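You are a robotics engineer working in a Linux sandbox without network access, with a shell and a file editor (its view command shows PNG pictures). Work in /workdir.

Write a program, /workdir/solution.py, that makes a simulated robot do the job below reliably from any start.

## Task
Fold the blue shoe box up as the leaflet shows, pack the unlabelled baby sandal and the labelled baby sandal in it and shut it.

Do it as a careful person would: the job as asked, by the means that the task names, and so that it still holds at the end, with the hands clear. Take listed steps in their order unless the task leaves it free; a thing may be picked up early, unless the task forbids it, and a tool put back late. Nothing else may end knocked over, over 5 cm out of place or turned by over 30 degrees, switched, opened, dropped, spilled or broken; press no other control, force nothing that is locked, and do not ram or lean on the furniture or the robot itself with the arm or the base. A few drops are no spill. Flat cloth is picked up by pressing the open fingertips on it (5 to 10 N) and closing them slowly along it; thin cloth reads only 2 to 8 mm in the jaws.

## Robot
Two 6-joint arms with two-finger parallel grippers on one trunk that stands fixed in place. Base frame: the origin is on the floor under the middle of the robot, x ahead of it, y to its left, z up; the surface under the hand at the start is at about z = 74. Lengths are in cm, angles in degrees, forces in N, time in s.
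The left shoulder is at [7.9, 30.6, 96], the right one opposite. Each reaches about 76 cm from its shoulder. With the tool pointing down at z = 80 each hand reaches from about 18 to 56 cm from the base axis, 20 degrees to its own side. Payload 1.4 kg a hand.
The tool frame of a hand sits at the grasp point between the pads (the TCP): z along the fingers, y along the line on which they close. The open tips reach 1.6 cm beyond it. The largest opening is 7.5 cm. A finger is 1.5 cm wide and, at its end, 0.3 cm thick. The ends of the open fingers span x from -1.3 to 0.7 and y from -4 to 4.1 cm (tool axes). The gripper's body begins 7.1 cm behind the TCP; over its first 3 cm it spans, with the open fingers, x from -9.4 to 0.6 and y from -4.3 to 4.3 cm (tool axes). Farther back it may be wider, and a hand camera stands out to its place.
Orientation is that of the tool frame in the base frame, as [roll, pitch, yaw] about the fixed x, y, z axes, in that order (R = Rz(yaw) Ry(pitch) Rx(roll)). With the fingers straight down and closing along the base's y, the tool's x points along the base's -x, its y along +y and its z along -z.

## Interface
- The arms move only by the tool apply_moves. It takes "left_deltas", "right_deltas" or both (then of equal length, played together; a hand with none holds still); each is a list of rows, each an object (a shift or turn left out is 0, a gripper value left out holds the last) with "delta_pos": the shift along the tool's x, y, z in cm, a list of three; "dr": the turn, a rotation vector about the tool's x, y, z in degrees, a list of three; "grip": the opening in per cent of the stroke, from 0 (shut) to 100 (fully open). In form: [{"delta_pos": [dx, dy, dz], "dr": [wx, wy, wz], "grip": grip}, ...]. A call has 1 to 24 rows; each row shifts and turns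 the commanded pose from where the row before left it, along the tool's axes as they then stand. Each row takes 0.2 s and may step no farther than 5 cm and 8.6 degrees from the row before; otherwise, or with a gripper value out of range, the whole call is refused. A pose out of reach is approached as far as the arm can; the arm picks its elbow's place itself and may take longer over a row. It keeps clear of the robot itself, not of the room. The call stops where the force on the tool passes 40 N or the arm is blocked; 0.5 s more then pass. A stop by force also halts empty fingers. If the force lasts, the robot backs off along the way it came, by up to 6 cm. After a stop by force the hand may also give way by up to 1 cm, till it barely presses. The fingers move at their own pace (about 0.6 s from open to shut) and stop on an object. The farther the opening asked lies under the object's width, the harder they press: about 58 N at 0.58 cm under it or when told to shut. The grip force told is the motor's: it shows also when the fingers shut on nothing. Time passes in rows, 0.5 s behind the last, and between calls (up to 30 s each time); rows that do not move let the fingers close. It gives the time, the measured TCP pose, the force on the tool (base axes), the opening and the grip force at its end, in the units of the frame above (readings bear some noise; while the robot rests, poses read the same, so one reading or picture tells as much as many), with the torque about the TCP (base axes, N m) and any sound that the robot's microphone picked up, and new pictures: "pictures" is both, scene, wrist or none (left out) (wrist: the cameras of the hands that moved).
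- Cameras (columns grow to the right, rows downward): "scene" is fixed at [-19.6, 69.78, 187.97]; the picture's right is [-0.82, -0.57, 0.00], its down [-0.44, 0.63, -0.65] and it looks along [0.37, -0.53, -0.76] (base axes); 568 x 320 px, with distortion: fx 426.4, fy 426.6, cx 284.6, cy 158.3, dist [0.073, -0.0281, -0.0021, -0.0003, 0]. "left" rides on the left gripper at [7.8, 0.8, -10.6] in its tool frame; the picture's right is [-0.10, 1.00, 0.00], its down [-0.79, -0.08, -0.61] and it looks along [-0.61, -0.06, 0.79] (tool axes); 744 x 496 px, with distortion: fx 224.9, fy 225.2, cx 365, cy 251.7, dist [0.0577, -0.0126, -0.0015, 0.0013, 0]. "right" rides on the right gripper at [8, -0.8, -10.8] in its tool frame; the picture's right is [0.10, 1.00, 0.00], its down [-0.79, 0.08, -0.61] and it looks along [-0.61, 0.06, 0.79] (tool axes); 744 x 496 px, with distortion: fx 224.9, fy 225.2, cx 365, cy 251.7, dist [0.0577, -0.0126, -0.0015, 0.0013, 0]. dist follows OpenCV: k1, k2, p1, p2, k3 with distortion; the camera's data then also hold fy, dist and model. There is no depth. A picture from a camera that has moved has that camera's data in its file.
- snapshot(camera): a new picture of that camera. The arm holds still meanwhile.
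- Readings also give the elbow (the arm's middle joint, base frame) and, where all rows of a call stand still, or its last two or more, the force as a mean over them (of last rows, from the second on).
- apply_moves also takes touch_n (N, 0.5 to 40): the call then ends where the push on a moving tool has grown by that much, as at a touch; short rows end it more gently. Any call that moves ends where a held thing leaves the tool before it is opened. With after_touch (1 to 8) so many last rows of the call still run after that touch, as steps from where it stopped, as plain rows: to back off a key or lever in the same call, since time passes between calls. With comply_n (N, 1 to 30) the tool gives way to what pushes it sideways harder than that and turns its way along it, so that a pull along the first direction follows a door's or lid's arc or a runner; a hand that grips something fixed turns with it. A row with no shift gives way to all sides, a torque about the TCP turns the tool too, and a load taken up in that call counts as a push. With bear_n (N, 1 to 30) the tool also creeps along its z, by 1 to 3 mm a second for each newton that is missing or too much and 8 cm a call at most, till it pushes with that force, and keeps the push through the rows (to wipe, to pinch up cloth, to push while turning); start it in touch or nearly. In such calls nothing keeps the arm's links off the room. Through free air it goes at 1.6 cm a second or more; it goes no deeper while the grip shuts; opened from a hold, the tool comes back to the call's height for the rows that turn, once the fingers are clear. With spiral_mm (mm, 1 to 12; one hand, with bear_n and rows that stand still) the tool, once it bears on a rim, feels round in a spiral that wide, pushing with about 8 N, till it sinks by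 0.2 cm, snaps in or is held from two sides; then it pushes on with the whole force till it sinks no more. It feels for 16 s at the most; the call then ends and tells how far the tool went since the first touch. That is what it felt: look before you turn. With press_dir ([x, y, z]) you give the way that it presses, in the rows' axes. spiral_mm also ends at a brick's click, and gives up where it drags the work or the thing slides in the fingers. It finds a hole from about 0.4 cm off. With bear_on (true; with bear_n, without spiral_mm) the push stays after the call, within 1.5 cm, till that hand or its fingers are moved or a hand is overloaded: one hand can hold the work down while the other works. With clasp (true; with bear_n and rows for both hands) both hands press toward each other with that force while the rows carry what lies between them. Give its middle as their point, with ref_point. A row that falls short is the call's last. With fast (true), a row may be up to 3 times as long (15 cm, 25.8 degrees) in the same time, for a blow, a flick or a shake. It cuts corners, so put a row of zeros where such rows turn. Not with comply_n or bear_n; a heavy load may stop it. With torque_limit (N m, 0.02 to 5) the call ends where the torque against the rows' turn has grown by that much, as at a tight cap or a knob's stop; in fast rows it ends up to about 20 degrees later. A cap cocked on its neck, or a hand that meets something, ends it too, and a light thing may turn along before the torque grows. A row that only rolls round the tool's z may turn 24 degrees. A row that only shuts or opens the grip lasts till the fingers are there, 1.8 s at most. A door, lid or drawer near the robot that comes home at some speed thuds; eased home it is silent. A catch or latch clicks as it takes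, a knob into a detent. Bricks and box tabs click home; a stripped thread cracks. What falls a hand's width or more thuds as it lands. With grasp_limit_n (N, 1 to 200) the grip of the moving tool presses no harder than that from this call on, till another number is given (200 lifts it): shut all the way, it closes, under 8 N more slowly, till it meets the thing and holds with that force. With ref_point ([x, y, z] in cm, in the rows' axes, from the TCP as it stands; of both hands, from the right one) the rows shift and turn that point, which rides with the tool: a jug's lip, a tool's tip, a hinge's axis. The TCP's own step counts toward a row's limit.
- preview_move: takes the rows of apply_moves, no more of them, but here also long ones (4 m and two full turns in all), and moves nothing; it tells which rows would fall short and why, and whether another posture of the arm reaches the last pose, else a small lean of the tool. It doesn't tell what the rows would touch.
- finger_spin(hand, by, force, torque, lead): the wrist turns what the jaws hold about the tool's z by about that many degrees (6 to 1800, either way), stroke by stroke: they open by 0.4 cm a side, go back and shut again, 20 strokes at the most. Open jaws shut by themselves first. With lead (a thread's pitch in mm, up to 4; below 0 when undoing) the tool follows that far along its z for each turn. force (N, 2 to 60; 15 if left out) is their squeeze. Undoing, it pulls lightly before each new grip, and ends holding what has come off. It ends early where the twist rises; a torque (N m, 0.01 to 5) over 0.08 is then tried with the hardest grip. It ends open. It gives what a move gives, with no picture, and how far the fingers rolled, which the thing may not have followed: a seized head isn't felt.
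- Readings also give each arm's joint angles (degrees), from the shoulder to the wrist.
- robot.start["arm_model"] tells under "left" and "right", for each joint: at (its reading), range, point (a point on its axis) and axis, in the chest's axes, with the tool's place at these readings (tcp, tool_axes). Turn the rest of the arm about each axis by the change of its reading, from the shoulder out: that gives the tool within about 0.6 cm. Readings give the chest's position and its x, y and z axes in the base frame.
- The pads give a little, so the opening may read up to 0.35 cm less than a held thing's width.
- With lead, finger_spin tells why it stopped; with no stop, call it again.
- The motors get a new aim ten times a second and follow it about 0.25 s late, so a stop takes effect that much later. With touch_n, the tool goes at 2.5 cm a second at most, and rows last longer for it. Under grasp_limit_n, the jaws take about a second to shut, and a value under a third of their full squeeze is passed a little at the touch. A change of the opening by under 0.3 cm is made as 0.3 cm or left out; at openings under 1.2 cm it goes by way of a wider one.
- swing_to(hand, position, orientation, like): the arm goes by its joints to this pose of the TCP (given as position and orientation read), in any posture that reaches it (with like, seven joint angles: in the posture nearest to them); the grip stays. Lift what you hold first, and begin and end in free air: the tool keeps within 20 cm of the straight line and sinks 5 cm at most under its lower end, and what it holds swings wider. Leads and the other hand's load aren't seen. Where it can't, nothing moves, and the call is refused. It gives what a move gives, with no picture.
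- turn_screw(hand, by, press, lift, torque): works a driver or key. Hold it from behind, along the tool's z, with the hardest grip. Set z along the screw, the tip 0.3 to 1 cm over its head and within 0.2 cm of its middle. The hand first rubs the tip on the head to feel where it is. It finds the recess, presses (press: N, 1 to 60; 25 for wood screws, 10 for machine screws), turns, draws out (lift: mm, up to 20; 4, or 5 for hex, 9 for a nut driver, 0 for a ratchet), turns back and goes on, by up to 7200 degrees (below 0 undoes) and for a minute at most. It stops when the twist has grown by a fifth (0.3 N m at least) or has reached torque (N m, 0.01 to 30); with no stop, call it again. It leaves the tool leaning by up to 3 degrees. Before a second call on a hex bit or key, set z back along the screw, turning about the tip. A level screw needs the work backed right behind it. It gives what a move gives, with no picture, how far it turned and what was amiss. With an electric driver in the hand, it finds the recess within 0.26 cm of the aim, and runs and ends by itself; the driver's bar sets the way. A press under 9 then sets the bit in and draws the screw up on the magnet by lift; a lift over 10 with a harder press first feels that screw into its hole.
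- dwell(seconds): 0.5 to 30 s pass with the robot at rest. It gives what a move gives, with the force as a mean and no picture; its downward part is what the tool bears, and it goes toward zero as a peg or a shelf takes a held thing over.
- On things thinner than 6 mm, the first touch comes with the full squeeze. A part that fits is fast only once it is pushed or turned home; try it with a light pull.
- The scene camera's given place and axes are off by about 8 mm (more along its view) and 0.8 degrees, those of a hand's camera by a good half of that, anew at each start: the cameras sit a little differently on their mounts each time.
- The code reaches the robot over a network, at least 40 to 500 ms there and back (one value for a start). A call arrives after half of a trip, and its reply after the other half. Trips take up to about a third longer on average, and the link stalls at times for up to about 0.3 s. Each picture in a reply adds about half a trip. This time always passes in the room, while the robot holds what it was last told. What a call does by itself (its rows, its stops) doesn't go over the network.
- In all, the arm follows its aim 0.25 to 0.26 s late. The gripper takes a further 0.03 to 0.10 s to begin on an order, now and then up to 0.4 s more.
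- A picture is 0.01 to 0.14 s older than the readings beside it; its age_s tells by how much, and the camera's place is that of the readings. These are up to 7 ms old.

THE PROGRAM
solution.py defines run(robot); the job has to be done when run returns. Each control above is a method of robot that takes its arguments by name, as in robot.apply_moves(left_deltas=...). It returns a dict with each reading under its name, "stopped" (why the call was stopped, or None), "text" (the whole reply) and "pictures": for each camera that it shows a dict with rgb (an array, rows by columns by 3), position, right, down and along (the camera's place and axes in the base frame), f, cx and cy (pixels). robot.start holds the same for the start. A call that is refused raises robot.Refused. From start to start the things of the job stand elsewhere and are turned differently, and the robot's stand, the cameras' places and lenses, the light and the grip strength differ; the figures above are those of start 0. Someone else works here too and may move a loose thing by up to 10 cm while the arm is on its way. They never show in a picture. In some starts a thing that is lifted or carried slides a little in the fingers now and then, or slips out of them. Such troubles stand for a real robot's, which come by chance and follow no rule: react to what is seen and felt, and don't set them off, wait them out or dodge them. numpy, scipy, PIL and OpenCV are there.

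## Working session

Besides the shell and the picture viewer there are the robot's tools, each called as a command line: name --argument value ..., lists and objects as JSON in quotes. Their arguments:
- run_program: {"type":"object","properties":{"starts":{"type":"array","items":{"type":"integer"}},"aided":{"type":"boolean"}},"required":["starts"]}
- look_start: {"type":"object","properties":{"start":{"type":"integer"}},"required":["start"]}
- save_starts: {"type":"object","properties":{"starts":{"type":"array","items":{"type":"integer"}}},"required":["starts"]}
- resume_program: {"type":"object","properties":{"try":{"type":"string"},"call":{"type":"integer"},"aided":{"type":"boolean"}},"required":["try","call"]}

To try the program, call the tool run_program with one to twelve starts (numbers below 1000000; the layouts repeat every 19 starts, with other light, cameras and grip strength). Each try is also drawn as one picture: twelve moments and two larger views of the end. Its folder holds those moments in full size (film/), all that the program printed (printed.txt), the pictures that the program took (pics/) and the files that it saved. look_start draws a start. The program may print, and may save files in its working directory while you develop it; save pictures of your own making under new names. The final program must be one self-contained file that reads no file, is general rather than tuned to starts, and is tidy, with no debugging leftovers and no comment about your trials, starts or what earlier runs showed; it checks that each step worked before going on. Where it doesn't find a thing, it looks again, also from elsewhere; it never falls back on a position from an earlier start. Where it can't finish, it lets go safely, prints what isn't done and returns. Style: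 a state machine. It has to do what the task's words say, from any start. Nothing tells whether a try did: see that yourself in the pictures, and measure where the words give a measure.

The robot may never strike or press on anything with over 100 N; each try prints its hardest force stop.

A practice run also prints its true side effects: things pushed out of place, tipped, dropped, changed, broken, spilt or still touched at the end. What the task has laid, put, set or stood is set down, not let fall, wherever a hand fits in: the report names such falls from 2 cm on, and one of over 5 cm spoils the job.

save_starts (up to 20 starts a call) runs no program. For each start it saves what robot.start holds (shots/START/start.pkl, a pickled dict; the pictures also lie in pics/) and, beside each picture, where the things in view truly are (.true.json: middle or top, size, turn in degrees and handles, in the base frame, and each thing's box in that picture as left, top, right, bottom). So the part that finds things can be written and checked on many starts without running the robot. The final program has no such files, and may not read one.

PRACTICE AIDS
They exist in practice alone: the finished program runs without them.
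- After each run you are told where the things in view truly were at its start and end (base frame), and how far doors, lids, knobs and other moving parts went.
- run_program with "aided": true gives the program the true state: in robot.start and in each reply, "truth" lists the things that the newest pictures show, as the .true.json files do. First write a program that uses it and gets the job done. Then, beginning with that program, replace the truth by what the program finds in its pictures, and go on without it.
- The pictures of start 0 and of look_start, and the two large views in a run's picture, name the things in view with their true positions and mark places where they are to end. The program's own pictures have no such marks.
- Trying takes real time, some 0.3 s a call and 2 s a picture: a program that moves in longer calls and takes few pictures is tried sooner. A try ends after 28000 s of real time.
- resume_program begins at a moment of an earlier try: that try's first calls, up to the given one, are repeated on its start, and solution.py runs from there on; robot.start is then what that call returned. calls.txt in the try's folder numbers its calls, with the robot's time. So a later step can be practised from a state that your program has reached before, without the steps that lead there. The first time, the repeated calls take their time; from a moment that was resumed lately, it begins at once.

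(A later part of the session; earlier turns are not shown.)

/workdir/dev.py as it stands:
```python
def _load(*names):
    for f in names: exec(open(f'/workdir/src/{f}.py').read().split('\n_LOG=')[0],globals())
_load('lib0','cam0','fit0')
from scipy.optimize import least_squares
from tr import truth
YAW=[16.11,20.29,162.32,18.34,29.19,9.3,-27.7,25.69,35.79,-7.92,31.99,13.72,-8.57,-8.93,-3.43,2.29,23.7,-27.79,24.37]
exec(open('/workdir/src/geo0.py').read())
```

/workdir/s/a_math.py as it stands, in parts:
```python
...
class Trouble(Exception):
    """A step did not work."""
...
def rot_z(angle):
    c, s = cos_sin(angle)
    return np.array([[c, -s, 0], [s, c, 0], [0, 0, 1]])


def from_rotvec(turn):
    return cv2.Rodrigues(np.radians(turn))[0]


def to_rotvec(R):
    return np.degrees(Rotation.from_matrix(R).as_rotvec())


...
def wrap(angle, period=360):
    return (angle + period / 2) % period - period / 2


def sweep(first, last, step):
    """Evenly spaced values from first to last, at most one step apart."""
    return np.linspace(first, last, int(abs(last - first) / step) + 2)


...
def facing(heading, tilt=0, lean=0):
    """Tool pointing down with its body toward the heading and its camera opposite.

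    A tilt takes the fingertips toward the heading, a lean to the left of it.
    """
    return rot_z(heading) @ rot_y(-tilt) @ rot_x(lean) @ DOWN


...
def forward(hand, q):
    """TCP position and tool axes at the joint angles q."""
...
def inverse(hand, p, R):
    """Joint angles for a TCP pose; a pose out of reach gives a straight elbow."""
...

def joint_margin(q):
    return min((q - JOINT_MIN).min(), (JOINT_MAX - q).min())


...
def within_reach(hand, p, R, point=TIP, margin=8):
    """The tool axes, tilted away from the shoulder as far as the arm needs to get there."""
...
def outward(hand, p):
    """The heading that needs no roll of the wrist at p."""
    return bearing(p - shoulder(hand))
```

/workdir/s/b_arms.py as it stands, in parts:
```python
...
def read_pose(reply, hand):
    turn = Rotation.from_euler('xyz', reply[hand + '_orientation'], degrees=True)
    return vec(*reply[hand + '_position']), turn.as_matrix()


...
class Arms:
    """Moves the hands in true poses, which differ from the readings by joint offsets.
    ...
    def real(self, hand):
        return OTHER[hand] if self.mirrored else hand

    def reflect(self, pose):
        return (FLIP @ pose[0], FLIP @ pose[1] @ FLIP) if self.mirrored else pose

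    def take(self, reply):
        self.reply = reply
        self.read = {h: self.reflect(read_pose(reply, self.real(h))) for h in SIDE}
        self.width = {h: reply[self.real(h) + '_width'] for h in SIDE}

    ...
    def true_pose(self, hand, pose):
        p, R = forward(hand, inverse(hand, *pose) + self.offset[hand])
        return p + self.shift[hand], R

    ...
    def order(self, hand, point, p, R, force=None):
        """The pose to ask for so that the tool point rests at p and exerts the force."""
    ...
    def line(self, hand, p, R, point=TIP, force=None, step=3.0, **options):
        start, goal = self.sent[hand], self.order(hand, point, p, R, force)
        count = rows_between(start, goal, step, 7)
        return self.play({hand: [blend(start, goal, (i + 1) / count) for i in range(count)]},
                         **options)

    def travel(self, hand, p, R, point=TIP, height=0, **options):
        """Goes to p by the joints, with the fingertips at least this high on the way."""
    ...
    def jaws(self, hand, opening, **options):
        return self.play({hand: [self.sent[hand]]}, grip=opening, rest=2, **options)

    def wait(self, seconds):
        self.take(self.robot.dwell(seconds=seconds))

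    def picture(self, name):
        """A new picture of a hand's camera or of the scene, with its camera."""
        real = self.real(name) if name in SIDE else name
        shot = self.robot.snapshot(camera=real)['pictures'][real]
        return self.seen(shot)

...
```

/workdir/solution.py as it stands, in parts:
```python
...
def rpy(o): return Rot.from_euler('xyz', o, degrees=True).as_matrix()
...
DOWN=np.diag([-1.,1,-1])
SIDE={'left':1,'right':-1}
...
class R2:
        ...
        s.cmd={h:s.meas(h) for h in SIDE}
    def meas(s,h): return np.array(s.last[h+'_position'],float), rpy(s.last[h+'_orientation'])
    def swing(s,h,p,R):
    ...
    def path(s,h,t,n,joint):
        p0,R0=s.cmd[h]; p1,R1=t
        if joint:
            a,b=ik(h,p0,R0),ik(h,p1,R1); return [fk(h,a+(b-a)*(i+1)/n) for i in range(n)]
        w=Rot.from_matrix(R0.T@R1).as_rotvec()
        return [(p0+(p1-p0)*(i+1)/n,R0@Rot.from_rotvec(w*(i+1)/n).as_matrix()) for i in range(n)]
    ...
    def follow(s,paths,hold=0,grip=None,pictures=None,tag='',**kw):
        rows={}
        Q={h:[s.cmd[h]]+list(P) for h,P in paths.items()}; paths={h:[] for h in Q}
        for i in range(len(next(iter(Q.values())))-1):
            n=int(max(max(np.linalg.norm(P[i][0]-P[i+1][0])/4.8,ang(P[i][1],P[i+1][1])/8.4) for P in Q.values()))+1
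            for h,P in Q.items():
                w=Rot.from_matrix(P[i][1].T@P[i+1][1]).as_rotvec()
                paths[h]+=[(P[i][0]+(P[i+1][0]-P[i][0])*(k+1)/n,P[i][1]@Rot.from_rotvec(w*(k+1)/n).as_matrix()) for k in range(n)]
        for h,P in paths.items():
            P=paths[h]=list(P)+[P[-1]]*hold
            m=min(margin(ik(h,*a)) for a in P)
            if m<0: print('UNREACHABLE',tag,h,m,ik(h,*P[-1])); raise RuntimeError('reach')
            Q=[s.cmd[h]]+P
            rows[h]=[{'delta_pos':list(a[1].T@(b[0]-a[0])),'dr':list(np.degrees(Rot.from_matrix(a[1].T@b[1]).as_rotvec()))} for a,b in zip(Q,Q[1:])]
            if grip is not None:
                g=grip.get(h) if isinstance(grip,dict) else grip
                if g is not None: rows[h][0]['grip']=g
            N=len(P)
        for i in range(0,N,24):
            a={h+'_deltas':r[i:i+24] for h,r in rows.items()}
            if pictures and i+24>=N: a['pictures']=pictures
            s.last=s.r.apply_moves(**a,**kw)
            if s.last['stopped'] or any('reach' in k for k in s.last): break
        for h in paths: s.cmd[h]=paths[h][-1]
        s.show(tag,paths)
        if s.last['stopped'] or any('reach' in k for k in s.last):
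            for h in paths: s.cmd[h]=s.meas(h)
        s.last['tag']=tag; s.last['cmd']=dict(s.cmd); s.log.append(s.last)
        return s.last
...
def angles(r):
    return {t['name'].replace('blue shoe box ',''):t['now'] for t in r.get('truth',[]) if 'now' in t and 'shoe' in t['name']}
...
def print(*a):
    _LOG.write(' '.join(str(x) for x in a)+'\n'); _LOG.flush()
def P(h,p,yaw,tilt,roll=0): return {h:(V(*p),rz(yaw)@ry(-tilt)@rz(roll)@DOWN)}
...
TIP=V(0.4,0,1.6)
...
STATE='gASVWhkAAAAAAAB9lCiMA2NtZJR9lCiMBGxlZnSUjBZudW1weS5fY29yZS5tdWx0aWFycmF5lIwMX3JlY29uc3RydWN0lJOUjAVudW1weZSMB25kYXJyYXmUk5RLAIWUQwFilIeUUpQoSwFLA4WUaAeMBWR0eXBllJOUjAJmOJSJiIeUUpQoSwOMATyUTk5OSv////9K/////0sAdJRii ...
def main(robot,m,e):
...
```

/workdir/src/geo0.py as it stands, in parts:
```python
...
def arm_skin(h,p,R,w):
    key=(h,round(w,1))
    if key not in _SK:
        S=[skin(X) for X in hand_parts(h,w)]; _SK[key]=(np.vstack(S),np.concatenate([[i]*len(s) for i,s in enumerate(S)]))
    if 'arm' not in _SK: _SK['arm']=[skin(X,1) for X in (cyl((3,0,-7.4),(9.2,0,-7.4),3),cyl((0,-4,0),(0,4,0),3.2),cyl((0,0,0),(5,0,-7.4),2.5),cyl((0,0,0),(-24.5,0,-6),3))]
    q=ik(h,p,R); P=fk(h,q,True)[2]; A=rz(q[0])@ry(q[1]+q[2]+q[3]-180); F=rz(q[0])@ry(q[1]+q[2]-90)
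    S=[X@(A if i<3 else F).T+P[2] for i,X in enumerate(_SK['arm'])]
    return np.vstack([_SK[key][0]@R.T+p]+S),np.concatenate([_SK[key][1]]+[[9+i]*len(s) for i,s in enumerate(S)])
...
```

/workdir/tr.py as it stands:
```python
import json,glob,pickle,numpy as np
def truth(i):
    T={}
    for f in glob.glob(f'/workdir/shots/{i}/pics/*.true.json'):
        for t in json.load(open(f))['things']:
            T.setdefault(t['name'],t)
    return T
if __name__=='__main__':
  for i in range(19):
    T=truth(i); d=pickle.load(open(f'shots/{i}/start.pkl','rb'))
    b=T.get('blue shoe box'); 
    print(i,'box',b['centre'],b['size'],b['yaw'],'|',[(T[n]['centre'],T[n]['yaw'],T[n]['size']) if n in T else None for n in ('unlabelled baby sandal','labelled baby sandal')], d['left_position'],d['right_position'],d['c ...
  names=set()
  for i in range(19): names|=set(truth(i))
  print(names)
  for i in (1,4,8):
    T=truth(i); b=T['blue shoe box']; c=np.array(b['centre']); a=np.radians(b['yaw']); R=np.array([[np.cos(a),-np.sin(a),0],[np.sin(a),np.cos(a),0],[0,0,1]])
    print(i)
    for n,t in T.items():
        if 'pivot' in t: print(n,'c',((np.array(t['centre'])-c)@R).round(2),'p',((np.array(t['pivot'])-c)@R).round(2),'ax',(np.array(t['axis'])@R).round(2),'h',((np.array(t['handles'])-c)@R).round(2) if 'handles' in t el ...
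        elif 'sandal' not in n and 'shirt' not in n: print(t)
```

```bash
cd /workdir/s && cat > c_model.py <<'E'

# ---------------------------------------------------------------- cameras

class Camera:
    def __init__(self, p, R, lens, size):
        self.p, self.R, self.lens, self.size = p, R, lens, size

    @classmethod
    def of(cls, shot):
        lens = vec(shot['f'], shot['fy'], shot['cx'], shot['cy'], *shot['dist'])
        R = np.column_stack([shot['right'], shot['down'], shot['along']])
        return cls(vec(*shot['position']), R, lens, shot['rgb'].shape[1::-1])

    def mirrored(self):
        lens = self.lens.copy()
        lens[2], lens[7] = self.size[0] - 1 - lens[2], -lens[7]
        return Camera(FLIP @ self.p, FLIP @ self.R * vec(-1, 1, 1), lens, self.size)

    def moved(self, change):
        return Camera(self.p + change[:3], from_rotvec(change[3:6]) @ self.R, self.lens, self.size)

    def on(self, p, R):
        """This camera, carried by a frame with the pose p, R."""
        return Camera(p + R @ self.p, R @ self.R, self.lens, self.size)

    def within(self, p, R):
        """This camera, expressed in a frame with the pose p, R."""
        return self.on(-R.T @ p, R.T)

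    def project(self, points):
        fx, fy, cx, cy, k1, k2, p1, p2, k3 = self.lens
        local = (points - self.p) @ self.R
        x, y = np.moveaxis(local[..., :2] / np.maximum(local[..., 2:], 1e-3), -1, 0)
        r2 = np.minimum(x * x + y * y, 4.5)
        gain = 1 + r2 * (k1 + r2 * (k2 + r2 * k3))
        return np.stack([(x * gain + 2 * p1 * x * y + p2 * (r2 + 2 * x * x)) * fx + cx,
                         (y * gain + 2 * p2 * x * y + p1 * (r2 + 2 * y * y)) * fy + cy], -1)

    def rays(self, pixels):
        fx, fy, cx, cy = self.lens[:4]
        matrix = np.array([[fx, 0, cx], [0, fy, cy], [0, 0, 1]])
        flat = cv2.undistortPointsIter(np.asarray(pixels, float).reshape(-1, 1, 2), matrix,
                                       self.lens[4:], None, None, (3, 30, 1e-7)).reshape(-1, 2)
        return np.column_stack([flat, np.ones(len(flat))]) @ self.R.T


# ---------------------------------------------------------------- the box

CARD = 0.17


def both_halves(*corners):
    return list(corners) + [(-x, y) for x, y in corners[::-1]]


def make_panels():
    """Name: (parent, outward direction, corners) on the flat blank; the hinge is at corner 0."""
    panels = {
        'base': (None, None, both_halves((8.62, -9.05), (8.62, 9.06))),
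        'front wall': ('base', (0, -1), both_halves((8.6, -9.05), (8.6, -15.7))),
        'wall top': ('front wall', (0, -1), both_halves((8.35, -15.7), (8.35, -16.3))),
        'inner wall': ('wall top', (0, -1), both_halves((8.35, -16.3), (8.0, -22.8))),
        'back wall': ('base', (0, 1), both_halves((8.6, 9.06), (8.6, 15.72))),
        'lid': ('back wall', (0, 1), both_halves((8.23, 15.72), (8.23, 32.98))),
        'flap': ('lid', (0, 1), both_halves((7.9, 32.98), (6.7, 38.9)))}
    side = [(8.62, -8.73), (15.3, -8.73), (15.3, 8.73), (8.62, 8.73)]
    ear = [(8.9, 8.76), (15.2, 8.76), (15.2, 12.95), (14.35, 14.76), (8.9, 14.76)]
    wing = [(8.23, 16.15), (9.4, 16.45), (10.6, 17.3), (11.8, 18.6), (13.0, 20.4), (14.2, 22.7),
            (14.2, 30.2), (8.23, 32.6)]
    for name, sx in (('near', -1), ('far', 1)):
        panels[name + ' side'] = ('base', (sx, 0), [(sx * x, y) for x, y in side])
        panels[name + ' wing'] = ('lid', (sx, 0), [(sx * x, y) for x, y in wing])
        for end, sy in (('front', -1), ('back', 1)):
            panels['%s %s ear' % (name, end)] = (name + ' side', (0, sy),
                                                 [(sx * x, sy * y) for x, y in ear])
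    return panels


class Panel:
    def __init__(self, parent, out, corners):
        self.parent = parent
        self.corners = np.column_stack([corners, np.zeros(len(corners))])
        self.hinge = self.corners[0]
        self.out = vec(*out, 0) if parent else None
        self.axis = np.cross(self.out, UP) if parent else None
        sides = np.roll(self.corners, -1, 0) - self.corners
        lengths = np.linalg.norm(sides, axis=1)
        normals = np.cross(sides / lengths[:, None], UP)
        self.normals = normals * np.sign(normals[0] @ (self.hinge - self.corners.mean(0)))
        self.limits = (self.normals * self.corners).sum(1)
        marks = [(corner + side * part, normal)
                 for corner, side, normal, length in zip(self.corners, sides, self.normals, lengths)
                 if length > 1.1 for part in sweep(0.4, length - 0.4, 0.6) / length]
        self.rim, self.rim_normals = map(np.array, zip(*marks))

    def distances(self, frame, origin, rays):
        """How many ray lengths from the origin each ray meets this panel, if at all."""
        p, R = frame
        origin, rays = R.T @ (origin - p), rays @ R
        far = -origin[2] / (rays[:, 2] + 1e-12)
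        inside = ((origin + rays * far[:, None]) @ self.normals.T <= self.limits).all(1)
        return np.where(inside & (far > 0), far, np.inf)


PANELS = {name: Panel(*spec) for name, spec in make_panels().items()}
HINGES = list(PANELS)[1:]


def panel_frames(angles):
    """The pose of each panel in the box frame."""
    frames = {'base': (UP * CARD / 2, np.eye(3))}
    for name in HINGES:
        panel = PANELS[name]
        p, R = frames[panel.parent]
        turn = from_rotvec(panel.axis * angles[name])
        frames[name] = p + R @ (panel.hinge - turn @ panel.hinge), R @ turn
    return frames


def carries(hinge, name):
    return name is not None and (name == hinge or carries(hinge, PANELS[name].parent))


class Box:
    """Where the box stands and how far each hinge is folded."""

    def __init__(self, x, y, yaw, table):
        self.origin, self.yaw = vec(x, y, table), yaw
        self.angles = dict.fromkeys(HINGES, 0.0)

    @property
    def axes(self):
        return rot_z(self.yaw)

    def at(self, *place):
        return self.origin + self.axes @ np.ravel(place)

    def local(self, p):
        return self.axes.T @ (p - self.origin)

    def on_panel(self, name, x, y, angles=None):
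        """Where a point of the flat blank is now, and the axes of its panel."""
        p, R = panel_frames({**self.angles, **(angles or {})})[name]
        return self.at(p + R @ vec(x, y, 0)), self.axes @ R

E
cat > d_fit.py <<'E'

# ---------------------------------------------------------------- seeing the box

def colour_levels(rgb):
    """How much bluer than red each pixel is, plainly and relative to its brightness."""
    red, blue = rgb[..., 0].astype(np.float32), rgb[..., 2].astype(np.float32)
    return blue - red, (blue - red) / (blue + red + 12)


def sample(image, pixels):
    pixels = pixels.astype(np.float32)
    return cv2.remap(image, pixels[..., 0], pixels[..., 1], cv2.INTER_LINEAR,
                     borderMode=cv2.BORDER_CONSTANT, borderValue=np.nan)


def nearest_card(frames, origin, rays):
    return np.min([PANELS[name].distances(frame, origin, rays)
                   for name, frame in frames.items()], 0)


def rim_points(camera, name, frame):
    """A panel's rim as the camera sees it, with the way across the rim at each point."""
    (p, R), panel = frame, PANELS[name]
    points, outs = p + panel.rim @ R.T, panel.rim_normals @ R.T
    across = np.cross(points - camera.p, np.cross(outs, R[:, 2]))
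    across *= (np.sign((across * outs).sum(1)) / (np.linalg.norm(across, axis=1) + 1e-9))[:, None]
    return points + np.outer(np.sign(across @ R[:, 2]), R[:, 2]) * CARD / 2, across


def image_normals(camera, points, across):
    along = camera.project(points + 0.01 * np.cross(across, points - camera.p) / 20)
    pixels = camera.project(points)
    normals = (along - pixels)[:, ::-1] * vec(1, -1)
    normals /= np.linalg.norm(normals, axis=1, keepdims=True) + 1e-12
    sense = np.sign(((camera.project(points + 0.01 * across) - pixels) * normals).sum(1))
    return pixels, normals * sense[:, None]


def silhouette(camera, frames):
    """The rim points that have no card behind them, their way out and their panels."""
    rims = [rim_points(camera, name, frame) for name, frame in frames.items()]
    points, across = (np.vstack(part) for part in zip(*rims))
    owners = np.repeat(list(frames), [len(rim[0]) for rim in rims])
    rays = points - camera.p
    beside = rays + across * 0.02 * np.linalg.norm(rays, axis=1, keepdims=True)
    free = np.isinf(nearest_card(frames, camera.p, beside)) & (rays @ camera.R[:, 2] > 3)
    return points[free], across[free], owners[free]


def find_edges(levels, pixels, normals, reach):
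    """How far along each normal the blue ends on the table, and whether it does."""
    steps, gap = np.arange(-reach - 4, reach + 4.01, 0.5), 6
    plain, ratio = (sample(level, pixels[:, None] + steps[:, None] * normals[:, None])
                    for level in levels)
    crossing = (ratio[:, :-2 * gap] > 0.25) & (ratio[:, 2 * gap:] < -0.15)
    drop = np.nan_to_num(plain[:, gap - 2:-gap - 2] - plain[:, gap + 2:2 - gap]) * crossing
    drop *= np.exp(-0.5 * (steps[gap:-gap] / (0.8 * reach)) ** 2)
    best, rows = drop.argmax(1), np.arange(len(drop))
    window = plain[rows[:, None], best[:, None] + np.arange(2 * gap + 1)]
    share = np.clip((window - window[:, -1:]) / (window[:, :1] - window[:, -1:] + 1e-6), 0, 1)
    offsets = steps[best] + 0.5 * (share.sum(1) - 0.5)
    return offsets, (drop[rows, best] > 8) & np.isfinite(offsets)


class Fit:
    """Camera pose and hinge angles that lay the box's silhouette on a picture.

    The camera is in the box frame; `spread` is the covariance of its shift and turn.
    """

    def __init__(self, rgb, camera, angles, spread, slack, reaches):
        levels = colour_levels(rgb)
        prior = np.diag([0] * 6 + [slack.get(name, 0.3) ** -2 for name in HINGES])
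        prior[:6, :6] = np.linalg.inv(spread)
        self.change, self.count, self.error = np.zeros(len(prior)), 0, np.inf
        for reach in (*reaches, None):
            self.camera = camera.moved(self.change)
            self.angles = {name: angles[name] + more for name, more in zip(HINGES, self.change[6:])}
            if reach:
                self.refine(levels, prior, reach)

    def refine(self, levels, prior, reach):
        camera, frames = self.camera, panel_frames(self.angles)
        points, across, owners = silhouette(camera, frames)
        pixels, normals = image_normals(camera, points, across)
        offsets, found = find_edges(levels, pixels, normals, reach)
        self.count = found.sum()
        if self.count < 10:
            return
        points, pixels, normals = points[found], pixels[found], normals[found]
        offsets, owners = offsets[found], owners[found]
        slope = np.column_stack([((camera.project(points + 1e-3 * e) - pixels) * normals).sum(1)
                                 for e in np.eye(3)]) / 1e-3
        columns = [-slope, -np.radians(np.cross(points - camera.p, slope))]
        for name in HINGES:
            (p, R), panel = frames[name], PANELS[name]
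            motion = np.radians(np.cross(R @ panel.axis, points - p - R @ panel.hinge))
            columns.append((motion * slope).sum(1)
                           * np.isin(owners, [n for n in PANELS if carries(name, n)]))
        jacobian, scale, step = np.column_stack(columns), max(reach / 5, 0.6), 0 * self.change
        for _ in range(4):
            misses = jacobian @ step - offsets
            weights = 1 / (scale ** 2 + misses ** 2)
            self.sureness = jacobian.T @ (jacobian * weights[:, None]) + prior
            step = step - np.linalg.solve(self.sureness, jacobian.T @ (weights * misses)
                                          + prior @ (self.change + step))
        self.change = self.change + step
        self.error = np.sqrt(np.minimum((jacobian @ step - offsets) ** 2, 4).mean())


# ---------------------------------------------------------------- calibrating the arms

OPEN_TIPS = np.array([[0.7, 3.9, 1.45], [0.7, -3.9, 1.45]])


def find_fingertip(bright, guess):
    """The pixel of a dark fingertip's point near the guess, or None."""
    x0, y0 = int(guess[0]) - 24, int(guess[1]) - 24
    patch = cv2.GaussianBlur(bright[y0:y0 + 48, x0:x0 + 48].astype(np.float32), (0, 0), 0.6)
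    patch = cv2.resize(patch, None, fx=4, fy=4, interpolation=cv2.INTER_CUBIC)
    dark = np.percentile(patch[-24:], 12)
    behind = cv2.dilate(cv2.medianBlur(np.clip(patch, 0, 255).astype(np.uint8), 9),
                        np.ones((25, 25)))
    mask = patch < dark + np.maximum(0.5 * (behind - dark), 14)
    count, labels, stats, _ = cv2.connectedComponentsWithStats(mask.astype(np.uint8))
    rising = [k for k in range(1, count) if stats[k, 1] + stats[k, 3] == 192 and stats[k, 4] > 500]
    if not rising:
        return None
    finger = max(rising, key=lambda k: stats[k, 4])
    top = stats[finger, 1]
    columns = np.nonzero(labels[top + 4:top + 24] == finger)[1]
    if not (8 < top < 160 and 200 < len(columns) < 900):
        return None
    return vec(x0 + (columns.mean() + 0.5) / 4 - 0.5, y0 + top / 4 - 0.5)


class Calibration:
    """Finds joint offsets, camera mounts and the table's height from views of the flat blank."""

    LIKELY = vec(1.2, 3, 3, 3.5, 2, 3.5, 0.45, 0.45, 0.45, 0.45, 0.45, 0.45)
    VIEW_NOISE = np.diag(vec(0.15, 0.15, 0.12, 0.25, 0.25, 0.17) ** 2)

    def __init__(self, arms):
        self.errors = {hand: np.zeros(12) for hand in SIDE}
        self.mounts, self.brightest, self.views, self.places, self.table = {}, {}, [], [], 74.0
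        for hand in SIDE:
            rgb, camera = arms.seen(arms.robot.start['pictures'][arms.real(hand)])
            start = arms.reflect(read_pose(arms.robot.start, arms.real(hand)))
            self.mounts[hand], self.brightest[hand] = camera.within(*start), rgb.max(2)

    def camera(self, hand, joints, errors=None):
        errors = self.errors[hand] if errors is None else errors
        return self.mounts[hand].moved(errors[6:]).on(*forward(hand, joints + errors[:6]))

    def add_view(self, hand, joints, rgb):
        """Takes in a view of the blank at its latest place, made with open jaws."""
        x, y, yaw = self.places[-1]
        camera = self.camera(hand, joints).within(vec(x, y, self.table), rot_z(yaw))
        fit = Fit(rgb, camera, dict.fromkeys(HINGES, 0), np.diag(vec(3, 3, 3, 8, 8, 8) ** 2), {},
                  (40, 30, 20, 14, 8, 5, 3, 3))
        self.brightest[hand] = np.maximum(self.brightest[hand], rgb.max(2))
        good = fit.count > 70 and fit.error < 0.9
        if good:
            spread = 4 * np.linalg.inv(fit.sureness)[:6, :6] + self.VIEW_NOISE
            self.views.append((hand, joints, len(self.places) - 1, fit.camera,
                               np.linalg.inv(np.linalg.cholesky(spread))))
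        return good

    def solve(self):
        tips = {hand: [find_fingertip(self.brightest[hand], pixel)
                       for pixel in self.mounts[hand].project(OPEN_TIPS)] for hand in SIDE}

        def unpack(values):
            return dict(zip(SIDE, values[:24].reshape(2, 12))), values[24], values[25:].reshape(-1, 3)

        def misses(values):
            errors, table, places = unpack(values)
            parts = [[(table - 74) / 0.3], ((places - self.places) / vec(10, 10, 30)).ravel()]
            for hand in SIDE:
                expected = self.mounts[hand].moved(errors[hand][6:]).project(OPEN_TIPS)
                parts += [errors[hand] / self.LIKELY]
                parts += [(a - b) / 0.4 for a, b in zip(expected, tips[hand]) if b is not None]
            for hand, joints, index, seen, weight in self.views:
                x, y, yaw = places[index]
                camera = self.camera(hand, joints, errors[hand]).within(vec(x, y, table), rot_z(yaw))
                parts.append(weight @ np.r_[camera.p - seen.p, to_rotvec(camera.R @ seen.R.T)])
            return np.concatenate(parts)

        guess = np.r_[self.errors['left'], self.errors['right'], self.table, np.ravel(self.places)]
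        best = least_squares(misses, guess, loss='soft_l1', f_scale=2, max_nfev=15)
        self.errors, self.table, places = unpack(best.x)
        self.places = list(places)

E
cat > f_job.py <<'E'

# ---------------------------------------------------------------- the job

HOME = {hand: vec(30, 40 * side, 92) for hand, side in SIDE.items()}
FINGER = 0.3  # thickness of a fingertip


class Job:
    def __init__(self, robot):
        self.arms = Arms(robot)
        self.calibration = self.box = None

    # ------------------------------------------------------------ looking

    def view(self, hand):
        rgb, _ = self.arms.picture(hand)
        return rgb, self.calibration.camera(hand, self.arms.joints(hand))

    def survey(self):
        """Calibrates both arms on the flat blank."""
        arms, calibration = self.arms, self.calibration
        x, y, yaw = calibration.places[-1]
        blank = Box(x, y, yaw, calibration.table)
        for hand in SIDE:
            for along, height, tilt, roll in ((8, 19, 5, 0), (8, 12, 20, 60), (0, 10, 10, -60),
                                              (16, 10, 0, 10)):
                p = blank.at(0, along, height)
                away = rot_z(outward(hand, p))[:, 0]
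                R = facing(outward(hand, p), tilt) @ rot_z(-roll)
                p = p + 7 * away
                while p[0] > 54 or joint_margin(inverse(hand, p - R @ TIP, R)) < 7:
                    p = p - away
                arms.travel(hand, p, R, grip=7.5, rest=2)
                calibration.add_view(hand, arms.joints(hand), arms.picture(hand)[0])
            self.go_home(hand)
        calibration.solve()
        arms.offset = {hand: calibration.errors[hand][:6] for hand in SIDE}
        self.box = Box(*calibration.places[-1], calibration.table)

    def look(self, hand, hinges=()):
        """Updates the box's place, and the angles of these hinges, from a new picture."""
        box = self.box
        rgb, camera = self.view(hand)
        before = camera.within(box.origin, box.axes)
        swing = np.r_[np.radians(np.cross(UP, before.p)), UP] * 4
        spread = np.diag(vec(1.5, 1.5, 0.3, 0.5, 0.5, 0.1) ** 2) + np.outer(swing, swing)
        fit = Fit(rgb, before, box.angles, spread, {name: 2 for name in HINGES if box.angles[name]},
                  (20, 14, 8, 5, 3, 3))
        if fit.count < 40 or fit.error > 1.1:
            return False
        tip = self.arms.at(hand)
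        local = fit.camera.p + fit.camera.R @ camera.R.T @ (tip - camera.p)
        box.yaw -= fit.change[5]
        box.origin[:2] = (tip - box.axes @ local)[:2]
        box.angles = fit.angles
        return fit

    # ------------------------------------------------------------ moving about

    def level(self, height):
        return self.box.origin[2] + height

    def go_home(self, hand):
        self.arms.travel(hand, HOME[hand], DOWN, height=88)

    def pose(self, hand, p, heading, tilt=0, lean=0):
        """Tool axes with a heading in the box frame, tilted further where the reach needs it."""
        return within_reach(hand, p, facing(self.box.yaw + heading, tilt, lean))

    def hold(self, hand, x, y, heading, force, tilt=0, lean=0):
        """Presses the shut fingers on card that lies on the table."""
        arms, p = self.arms, self.box.at(x, y, CARD)
        R = self.pose(hand, p, heading, tilt, lean)
        arms.travel(hand, p - 4 * R[:, 2], R, height=self.level(9), grip=0)
        arms.follow(hand, [(p - 2 * R[:, 2], R), (p, R), (p, R, -2 * UP), (p, R, -force / 2 * UP),
                           (p, R, -force * UP)], rest=2)
        self.held = hand, p, R

    def release(self):
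        hand, p, R = self.held
        self.arms.follow(hand, [(p, R, -4 * UP), (p, R), (p + 2 * UP, R), (p + 5 * UP, R)])

    # ------------------------------------------------------------ folding

    def arc(self, name, station):
        """A flat panel's hinge point at this station, and its direction at any angle."""
        panel = PANELS[name]
        foot = panel.hinge * abs(panel.out) + station * abs(panel.axis)
        return (self.box.at(foot + UP * CARD),
                lambda angle: self.box.axes @ from_rotvec(panel.axis * angle) @ panel.out)

    def pry(self, hand, name, station, length, R, point, top=45):
        """Lifts a panel off the table by pressing a fingertip on its edge."""
        arms = self.arms
        hinge, way = self.arc(name, station)
        out = way(0)
        edge = hinge + out * length
        arms.travel(hand, edge + 1.2 * out + 3 * UP, R, point, height=self.level(9), grip=0)
        arms.follow(hand, [(edge + 1.2 * out + 1.5 * UP, R), (edge + 1.2 * out, R),
                           (edge + 1.2 * out, R, -2.5 * UP)], point, rest=1)
        arms.line(hand, edge, R, point, force=-1.5 * UP - 8 * out, step=1.2, rest=2)
        stops = [(hinge + way(a) * length, R, -way(0.6 * max(a - 12, 0)) * (8 - a / 20))
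                 for a in (2, 5, *sweep(10, top, 6))]
        arms.follow(hand, stops, point)
        self.note('pried', hand, point)
        arms.follow(hand, [(hinge + way(top) * length, R, -2 * way(top)),
                           (hinge + way(top - 3) * (length + 0.5), R),
                           (hinge + way(top - 8) * (length + 2), R)], point)

    def crease(self, hand, name, station, R, point, radius=5, top=140):
        """Reaches under a raised panel and folds it far over, so that it stays upright."""
        arms = self.arms
        hinge, way = self.arc(name, station)
        first = max(self.box.angles[name] - 25, 4)
        arms.travel(hand, hinge + way(first) * 8.5 + 2 * UP, R, point, height=self.level(9), grip=0)
        arms.follow(hand, [(hinge + way(first) * 8.5, R), (hinge + way(first) * 7, R)]
                    + [(hinge + way(a) * radius, R, way(a + 90) * min(a / 40, 2.5))
                       for a in sweep(first, top, 8)], point)
        arms.wait(4)
        self.note('creased', hand, point)
        arms.follow(hand, [(hinge + way(a) * r, R) for a, r in
                           ((125, radius), (110, radius), (95, 5.5), (85, 7), (80, 9))], point)

    def stand_up(self, hand, name, station, length, heading, tilt, lean, point):
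        """Folds a panel that lies on the table till it stays upright."""
        box = self.box
        for _ in range(10):
            hinge, way = self.arc(name, station)
            R = self.pose(hand, hinge + way(0) * (length + 2), heading, tilt, lean)
            self.arms.travel(hand, hinge + way(0) * length + 10 * UP, R, grip=0, rest=2)
            self.look(hand, [name])
            if box.angles[name] > 68:
                return
            if box.angles[name] < 10:
                self.pry(hand, name, station, length, R, point)
            else:
                self.crease(hand, name, station, R, point)
        raise Trouble('the %s does not stay up' % name)

    def fold_sides(self):
        self.hold('left', 4, 5, -30, 16)
        self.stand_up('right', 'near side', -6, 6.7, 90, 0, -8, vec(0, -FINGER, 1.6))
        self.release()
        self.hold('left', -3, 4, -50, 16, tilt=10)
        self.stand_up('right', 'far side', -6, 6.7, 0, 9, 0, vec(0.5, 0, 1.6))

E
cat > z_dev.py <<'E'

# ---------------------------------------------------------------- development only
import pickle, base64, sys, traceback
np.set_printoptions(precision=1, suppress=True, linewidth=170)
_LOG = open('log.txt', 'w')
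def log(*a):
    _LOG.write(' '.join(str(x) for x in a) + '\n'); _LOG.flush()
def fmt(v): return '(' + ' '.join('%.1f' % x for x in v) + ')'
def short(k): return ''.join(w[0] for w in k.split()).upper() if k not in ('far wing', 'flap') else {'far wing': 'FWi', 'flap': 'FL'}[k]
def fang(A): return ' '.join('%s=%.0f' % (short(k), v) for k, v in A.items() if abs(v) > 1.9)
class Spy:
    def __init__(s, robot):
        s.r = robot; s.start = robot.start; s.Refused = robot.Refused; s.things = {}; s.n = 0; s.pics = 0; s.absorb(robot.start)
    def absorb(s, r):
        s.last = r
        for t in r.get('truth', []): s.things[t['name']] = t
        if r.get('stopped') or any('reach' in k for k in r): log('!! STOP', r['time'], r['stopped'], [str(r[k])[-120:] for k in r if 'reach' in k])
        for k in r:
            if 'sound' in k or 'heard' in k: log('!! SOUND', r['time'], k, r[k])
        return r
    def __getattr__(s, name):
        def call(**k):
            s.n += 1
            return s.absorb(getattr(s.r, name)(**k))
        return call
class Dev(Job):
    use_truth = True
    def true_angles(s):
        A = {}
        for n, t in s.arms.robot.things.items():
            if 'now' in t and 'shoe box' in n:
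                n = n.replace('blue shoe box ', '').replace('lid ', '')
                a, b = ('far', 'near') if s.arms.mirrored else ('near', 'far')
                A[n.replace('left', a).replace('right', b)] = t['now']
        return A
    def true_box(s):
        b = s.arms.robot.things.get('blue shoe box')
        if b is None: return None
        x, y, z = b['centre']
        return vec(x, -y, wrap(180 - b['yaw']), b['tilt']) if s.arms.mirrored else vec(x, y, b['yaw'], b['tilt'])
    def note(s, tag, hand=None, point=TIP):
        a = s.arms; t = s.true_box(); o = ['##', tag, a.reply['time']]
        if hand:
            p, R = a.true_pose(hand, a.sent[hand])
            o += ['tip', fmt(s.box.local(a.at(hand, point))), 'lag', fmt(s.box.axes.T @ (p + R @ point - a.at(hand, point))), 'w', a.width[hand]]
        log(*o, '' if t is None else fmt(t), fang(s.true_angles()))
    def view(s, hand):
        rgb, camera = Job.view(s, hand)
        if not DRY:
            s.k = getattr(s, 'k', 0) + 1
            pickle.dump(dict(hand=hand, rgb=rgb, cam=camera.__dict__, box=s.box and dict(s.box.__dict__), true=s.true_box(), angles=s.true_angles(), things=s.arms.robot.things,
                             pose={h: (s.arms.at(h, 0 * TIP), s.arms.axes(h), s.arms.width[h]) for h in SIDE}, hinges=getattr(s, 'asked', ()), time=s.arms.reply['time']), open('view%03d.pkl' % s.k, 'wb'))
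        return rgb, camera
    def look(s, hand, hinges=()):
        s.asked = hinges
        if DRY:
            for n in hinges: s.box.angles[n] = DRY(s, n)
            return True
        if s.use_truth:
            s.arms.picture('scene') if s.scene else None
            s.box.angles.update({k: v if abs(v) > 1 else 0 for k, v in s.true_angles().items()})
        fit = Job.look(s, hand, hinges); t = s.true_box(); T = s.true_angles()
        log('look', s.k, hand[0], s.arms.reply['time'], fit and (int(fit.count), round(float(fit.error), 2)), 'off', fit and fmt(fit.change[2:5]), 'box', fmt([*s.box.origin[:2], s.box.yaw]), '' if t is None else 'err ' + fmt(np.r_[s.box.origin[:2], s.box.yaw] - t[:3]),
            fang({k: v for k, v in s.box.angles.items() if k in hinges}), '| dA', fang({k: s.box.angles[k] - T[k] for k in T}))
        if s.use_truth: s.box.angles.update({k: v if abs(v) > 1 else 0 for k, v in T.items()})
        return fit
    scene = False
    def save(s, name):
        if DRY: return
        c = dict(s.calibration.__dict__, brightest=None, views=None, mounts={h: m.__dict__ for h, m in s.calibration.mounts.items()})
        rest = {k: v for k, v in s.__dict__.items() if k not in ('arms', 'calibration', 'box')}
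        pickle.dump(dict(arms={k: v for k, v in s.arms.__dict__.items() if k in ('mirrored', 'offset', 'shift', 'sent')}, cal=c, box=s.box.__dict__, rest=rest, things=s.arms.robot.things, time=s.arms.reply['time']), open(name + '.ck', 'wb'))
        log('CHECKPOINT', name, s.arms.reply['time'])
    def load(s, d):
        s.arms.__dict__.update(d['arms']); s.arms.take(s.arms.robot.start); s.__dict__.update(d['rest'])
        s.arms.robot.things = {**d['things'], **s.arms.robot.things}
        s.calibration = Calibration.__new__(Calibration); s.calibration.__dict__.update(d['cal'])
        s.calibration.mounts = {h: Camera(**m) for h, m in d['cal']['mounts'].items()}
        s.box = Box(0, 0, 0, 74); s.box.__dict__.update(d['box'])
    def truth_start(s):
        s.calibration = Calibration(s.arms); s.calibration.places.append(s.true_box()[:3])
        for h in SIDE: s.arms.swing(h, HOME[h], DOWN)
        if DRY: s.box = Box(*s.true_box()[:3], 74); return
        s.survey(); log('calib', len(s.calibration.views), s.calibration.errors, s.calibration.table, s.calibration.places)
DRY = None
def run(robot):
    j = Dev(Spy(robot)); globals()['JOB'] = j
    if STATE: j.load(pickle.loads(base64.b64decode(STATE)))
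    try: main(j)
    except Exception:
        log('!! EXC', traceback.format_exc()[-600:])
        if DRY: raise
E
cd /workdir && cat > mk.py <<'E'
import sys,base64,pickle,glob,re
# mk.py 'python body of main(j)' [run checkpoint]
body=sys.argv[1]; state='None'
if body.endswith('.py'): body=open(body).read()
else: body='def main(j):\n'+''.join('    '+l+'\n' for l in body.split('\n'))
if len(sys.argv)>2:
    run,name=sys.argv[2:4]; run=glob.glob(f'runs/{run}*')[0]; b=open(f'{run}/{name}.ck','rb').read(); state=repr(base64.b64encode(b).decode()); t=pickle.loads(b)['time']
    print(run,[l.strip() for l in open(f'{run}/calls.txt') if abs(float(l.split()[1])-t)<0.06])
open('solution.py','w').write(''.join(open(f).read() for f in sorted(glob.glob('s/[a-z]_*.py')))+f'STATE={state}\n'+body)
E
cat > dry.py <<'E'
import sys,os,pickle,numpy as np,base64,warnings
from scipy.spatial.transform import Rotation as Rot
warnings.simplefilter('ignore')
os.makedirs('/tmp/dry',exist_ok=True); src=open('/workdir/solution.py').read(); os.chdir('/tmp/dry')
G={}; exec(compile(src,'/workdir/solution.py','exec'),G); st=int(sys.argv[1]) if len(sys.argv)>1 else 15
LIM=float(sys.argv[2]) if len(sys.argv)>2 else 1.5
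sys.path.insert(0,'/workdir'); from tr import truth
import dev as D
SEQ={}
def dry_angle(j,n):
    k=SEQ[n]=SEQ.get(n,-1)+1
    seq=[0,75] if 'ear' in n else [0,20,78]
    return seq[min(k,len(seq)-1)]
G['DRY']=dry_angle
A=G['Arms']; order=A.order
def noforce(s,hand,point,p,R,force=None):
    order(s,hand,point,p,R,force); return order(s,hand,point,p,R)
A.order=noforce
def where():
    f=sys._getframe(); o=[]
    while f:
        if f.f_code.co_filename.endswith('solution.py') and isinstance(f.f_locals.get('self'),G['Job']): o.append(f.f_code.co_name+':'+str(f.f_lineno)+(' '+str(f.f_locals['name']) if 'name' in f.f_locals and not o else ''))
        f=f.f_back
    return ' < '.join(o[:3])
class Mock:
    class Refused(Exception): pass
    def __init__(s):
        s.start=pickle.load(open(f'/workdir/shots/{st}/start.pkl','rb')); s.start['truth']=list(truth(st).values()); s.t=0; s.n=0
        s.P={h:(np.array(s.start[h+'_position']),D.rpy(s.start[h+'_orientation'])) for h in ('left','right')}; s.w={'left':7.5,'right':7.5}
        if G.get('STATE'):
            d=pickle.loads(base64.b64decode(G['STATE'])); s.P=dict(d['arms']['sent']); s.start['truth']=list(d['things'].values()); s.start=s.reply()
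    def reply(s):
        r=dict(s.start); s.t+=.6; s.n+=1; r['time']=round(s.t,1)
        for h,(p,R) in s.P.items():
            r[h+'_position']=list(p); r[h+'_orientation']=list(Rot.from_matrix(R).as_euler('xyz',degrees=True)); r[h+'_width']=s.w[h]
        return r
    def swing_to(s,hand,position,orientation): s.P[hand]=(np.array(position),D.rpy(orientation)); return s.reply()
    def snapshot(s,camera): return s.reply()
    def dwell(s,seconds): s.t+=seconds; return s.reply()
    def apply_moves(s,**k):
        worst=(9,); body=99; low=99; mq=99; a=G['JOB'].arms
        N=max(len(k.get(h+'_deltas',[])) for h in s.P); assert N<=24
        for i in range(N):
            for h in s.P:
                if h+'_deltas' not in k: continue
                r=k[h+'_deltas'][i]; p,R=s.P[h]; d=np.array(r.get('delta_pos',[0,0,0.])); w=np.array(r.get('dr',[0,0,0.]))
                assert np.linalg.norm(d)<=5 and np.linalg.norm(w)<=8.6,(d,w)
                s.P[h]=(p+R@d,R@Rot.from_rotvec(np.radians(w)).as_matrix()); s.w[h]=r.get('grip',s.w[h]/.075)*.075
                mq=min(mq,G['joint_margin'](G['inverse'](h,*s.P[h])))
            if i%2==0 or i==N-1:
                S={h:D.arm_skin(h,*(s.P[h] if a.mirrored else a.true_pose(h,s.P[h])),s.w[h]) for h in s.P}
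                worst=min(worst,D.gap(*S.values())+(i,))
                for h in S:
                    if h+'_deltas' in k:
                        X,I=S[h]; m=(I<9)&(X[:,2]<92)&(abs(X[:,1])<25)
                        if m.any(): body=min(body,X[m,0].min())
                        low=min(low,X[(I>3)|(I==1)|(I==3),2].min())
        o=[]
        if worst[0]<LIM: o.append(f'hands {float(worst[0])} {worst[1:]}')
        if body<15: o.append(f'body x={body:.1f}')
        if low<76: o.append(f'low z={low:.1f}')
        if mq<3: o.append(f'joint {mq:.1f}')
        if o: print(where(),'|',*o)
        s.t+=.2*N
        return s.reply()
m=Mock()
try: G['run'](m); print('dry ok',m.n,'calls',round(m.t),'s')
except Exception:
    import traceback; print(traceback.format_exc()[-900:])
E
python3 mk.py 'j.truth_start(); j.save("survey")
j.fold_sides(); j.save("sides")' && python3 dry.py 15 2.5
```

```text
stand_up:772 near side < fold_sides:784 | body x=14.9
pry:740 near side < stand_up:777 < fold_sides:784 | body x=13.3
pry:741 near side < stand_up:777 < fold_sides:784 | body x=13.3
pry:743 near side < stand_up:777 < fold_sides:784 | body x=13.9
pry:746 near side < stand_up:777 < fold_sides:784 | body x=14.5
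pry:748 near side < stand_up:777 < fold_sides:784 | body x=14.2
stand_up:772 near side < fold_sides:784 | body x=14.6
hold:716 < fold_sides:786 | hands 1.9 ('q5', 'phi', 7)
hold:717 < fold_sides:786 | hands 2.0 ('q5', 'phi', 0)
stand_up:772 far side < fold_sides:787 | hands 0.0 ('fore', 'bump', 4)
pry:740 far side < stand_up:777 < fold_sides:787 | hands 0.3 ('phi', 'cam', 0)
pry:741 far side < stand_up:777 < fold_sides:787 | hands 2.3 ('phi', 'cam', 0)
pry:743 far side < stand_up:777 < fold_sides:787 | hands 2.0 ('f2up', 'cam', 2)
pry:746 far side < stand_up:777 < fold_sides:787 | hands 0.0 ('phi', 'cam', 8)
pry:748 far side < stand_up:777 < fold_sides:787 | hands 0.0 ('phi', 'cam', 0)
stand_up:772 far side < fold_sides:787 | hands 0.1 ('phi', 'cam', 0)
crease:757 far side < stand_up:779 < fold_sides:787 | hands 0.2 ('phi', 'cam', 0)
crease:758 far side < stand_up:779 < fold_sides:787 | hands 0.1 ('phi', 'cam', 12)
crease:763 far side < stand_up:779 < fold_sides:787 | hands 0.1 ('phi', 'cam', 4)
stand_up:772 far side < fold_sides:787 | hands 0.1 ('phi', 'cam', 0)
dry ok 26 calls 52 s
```

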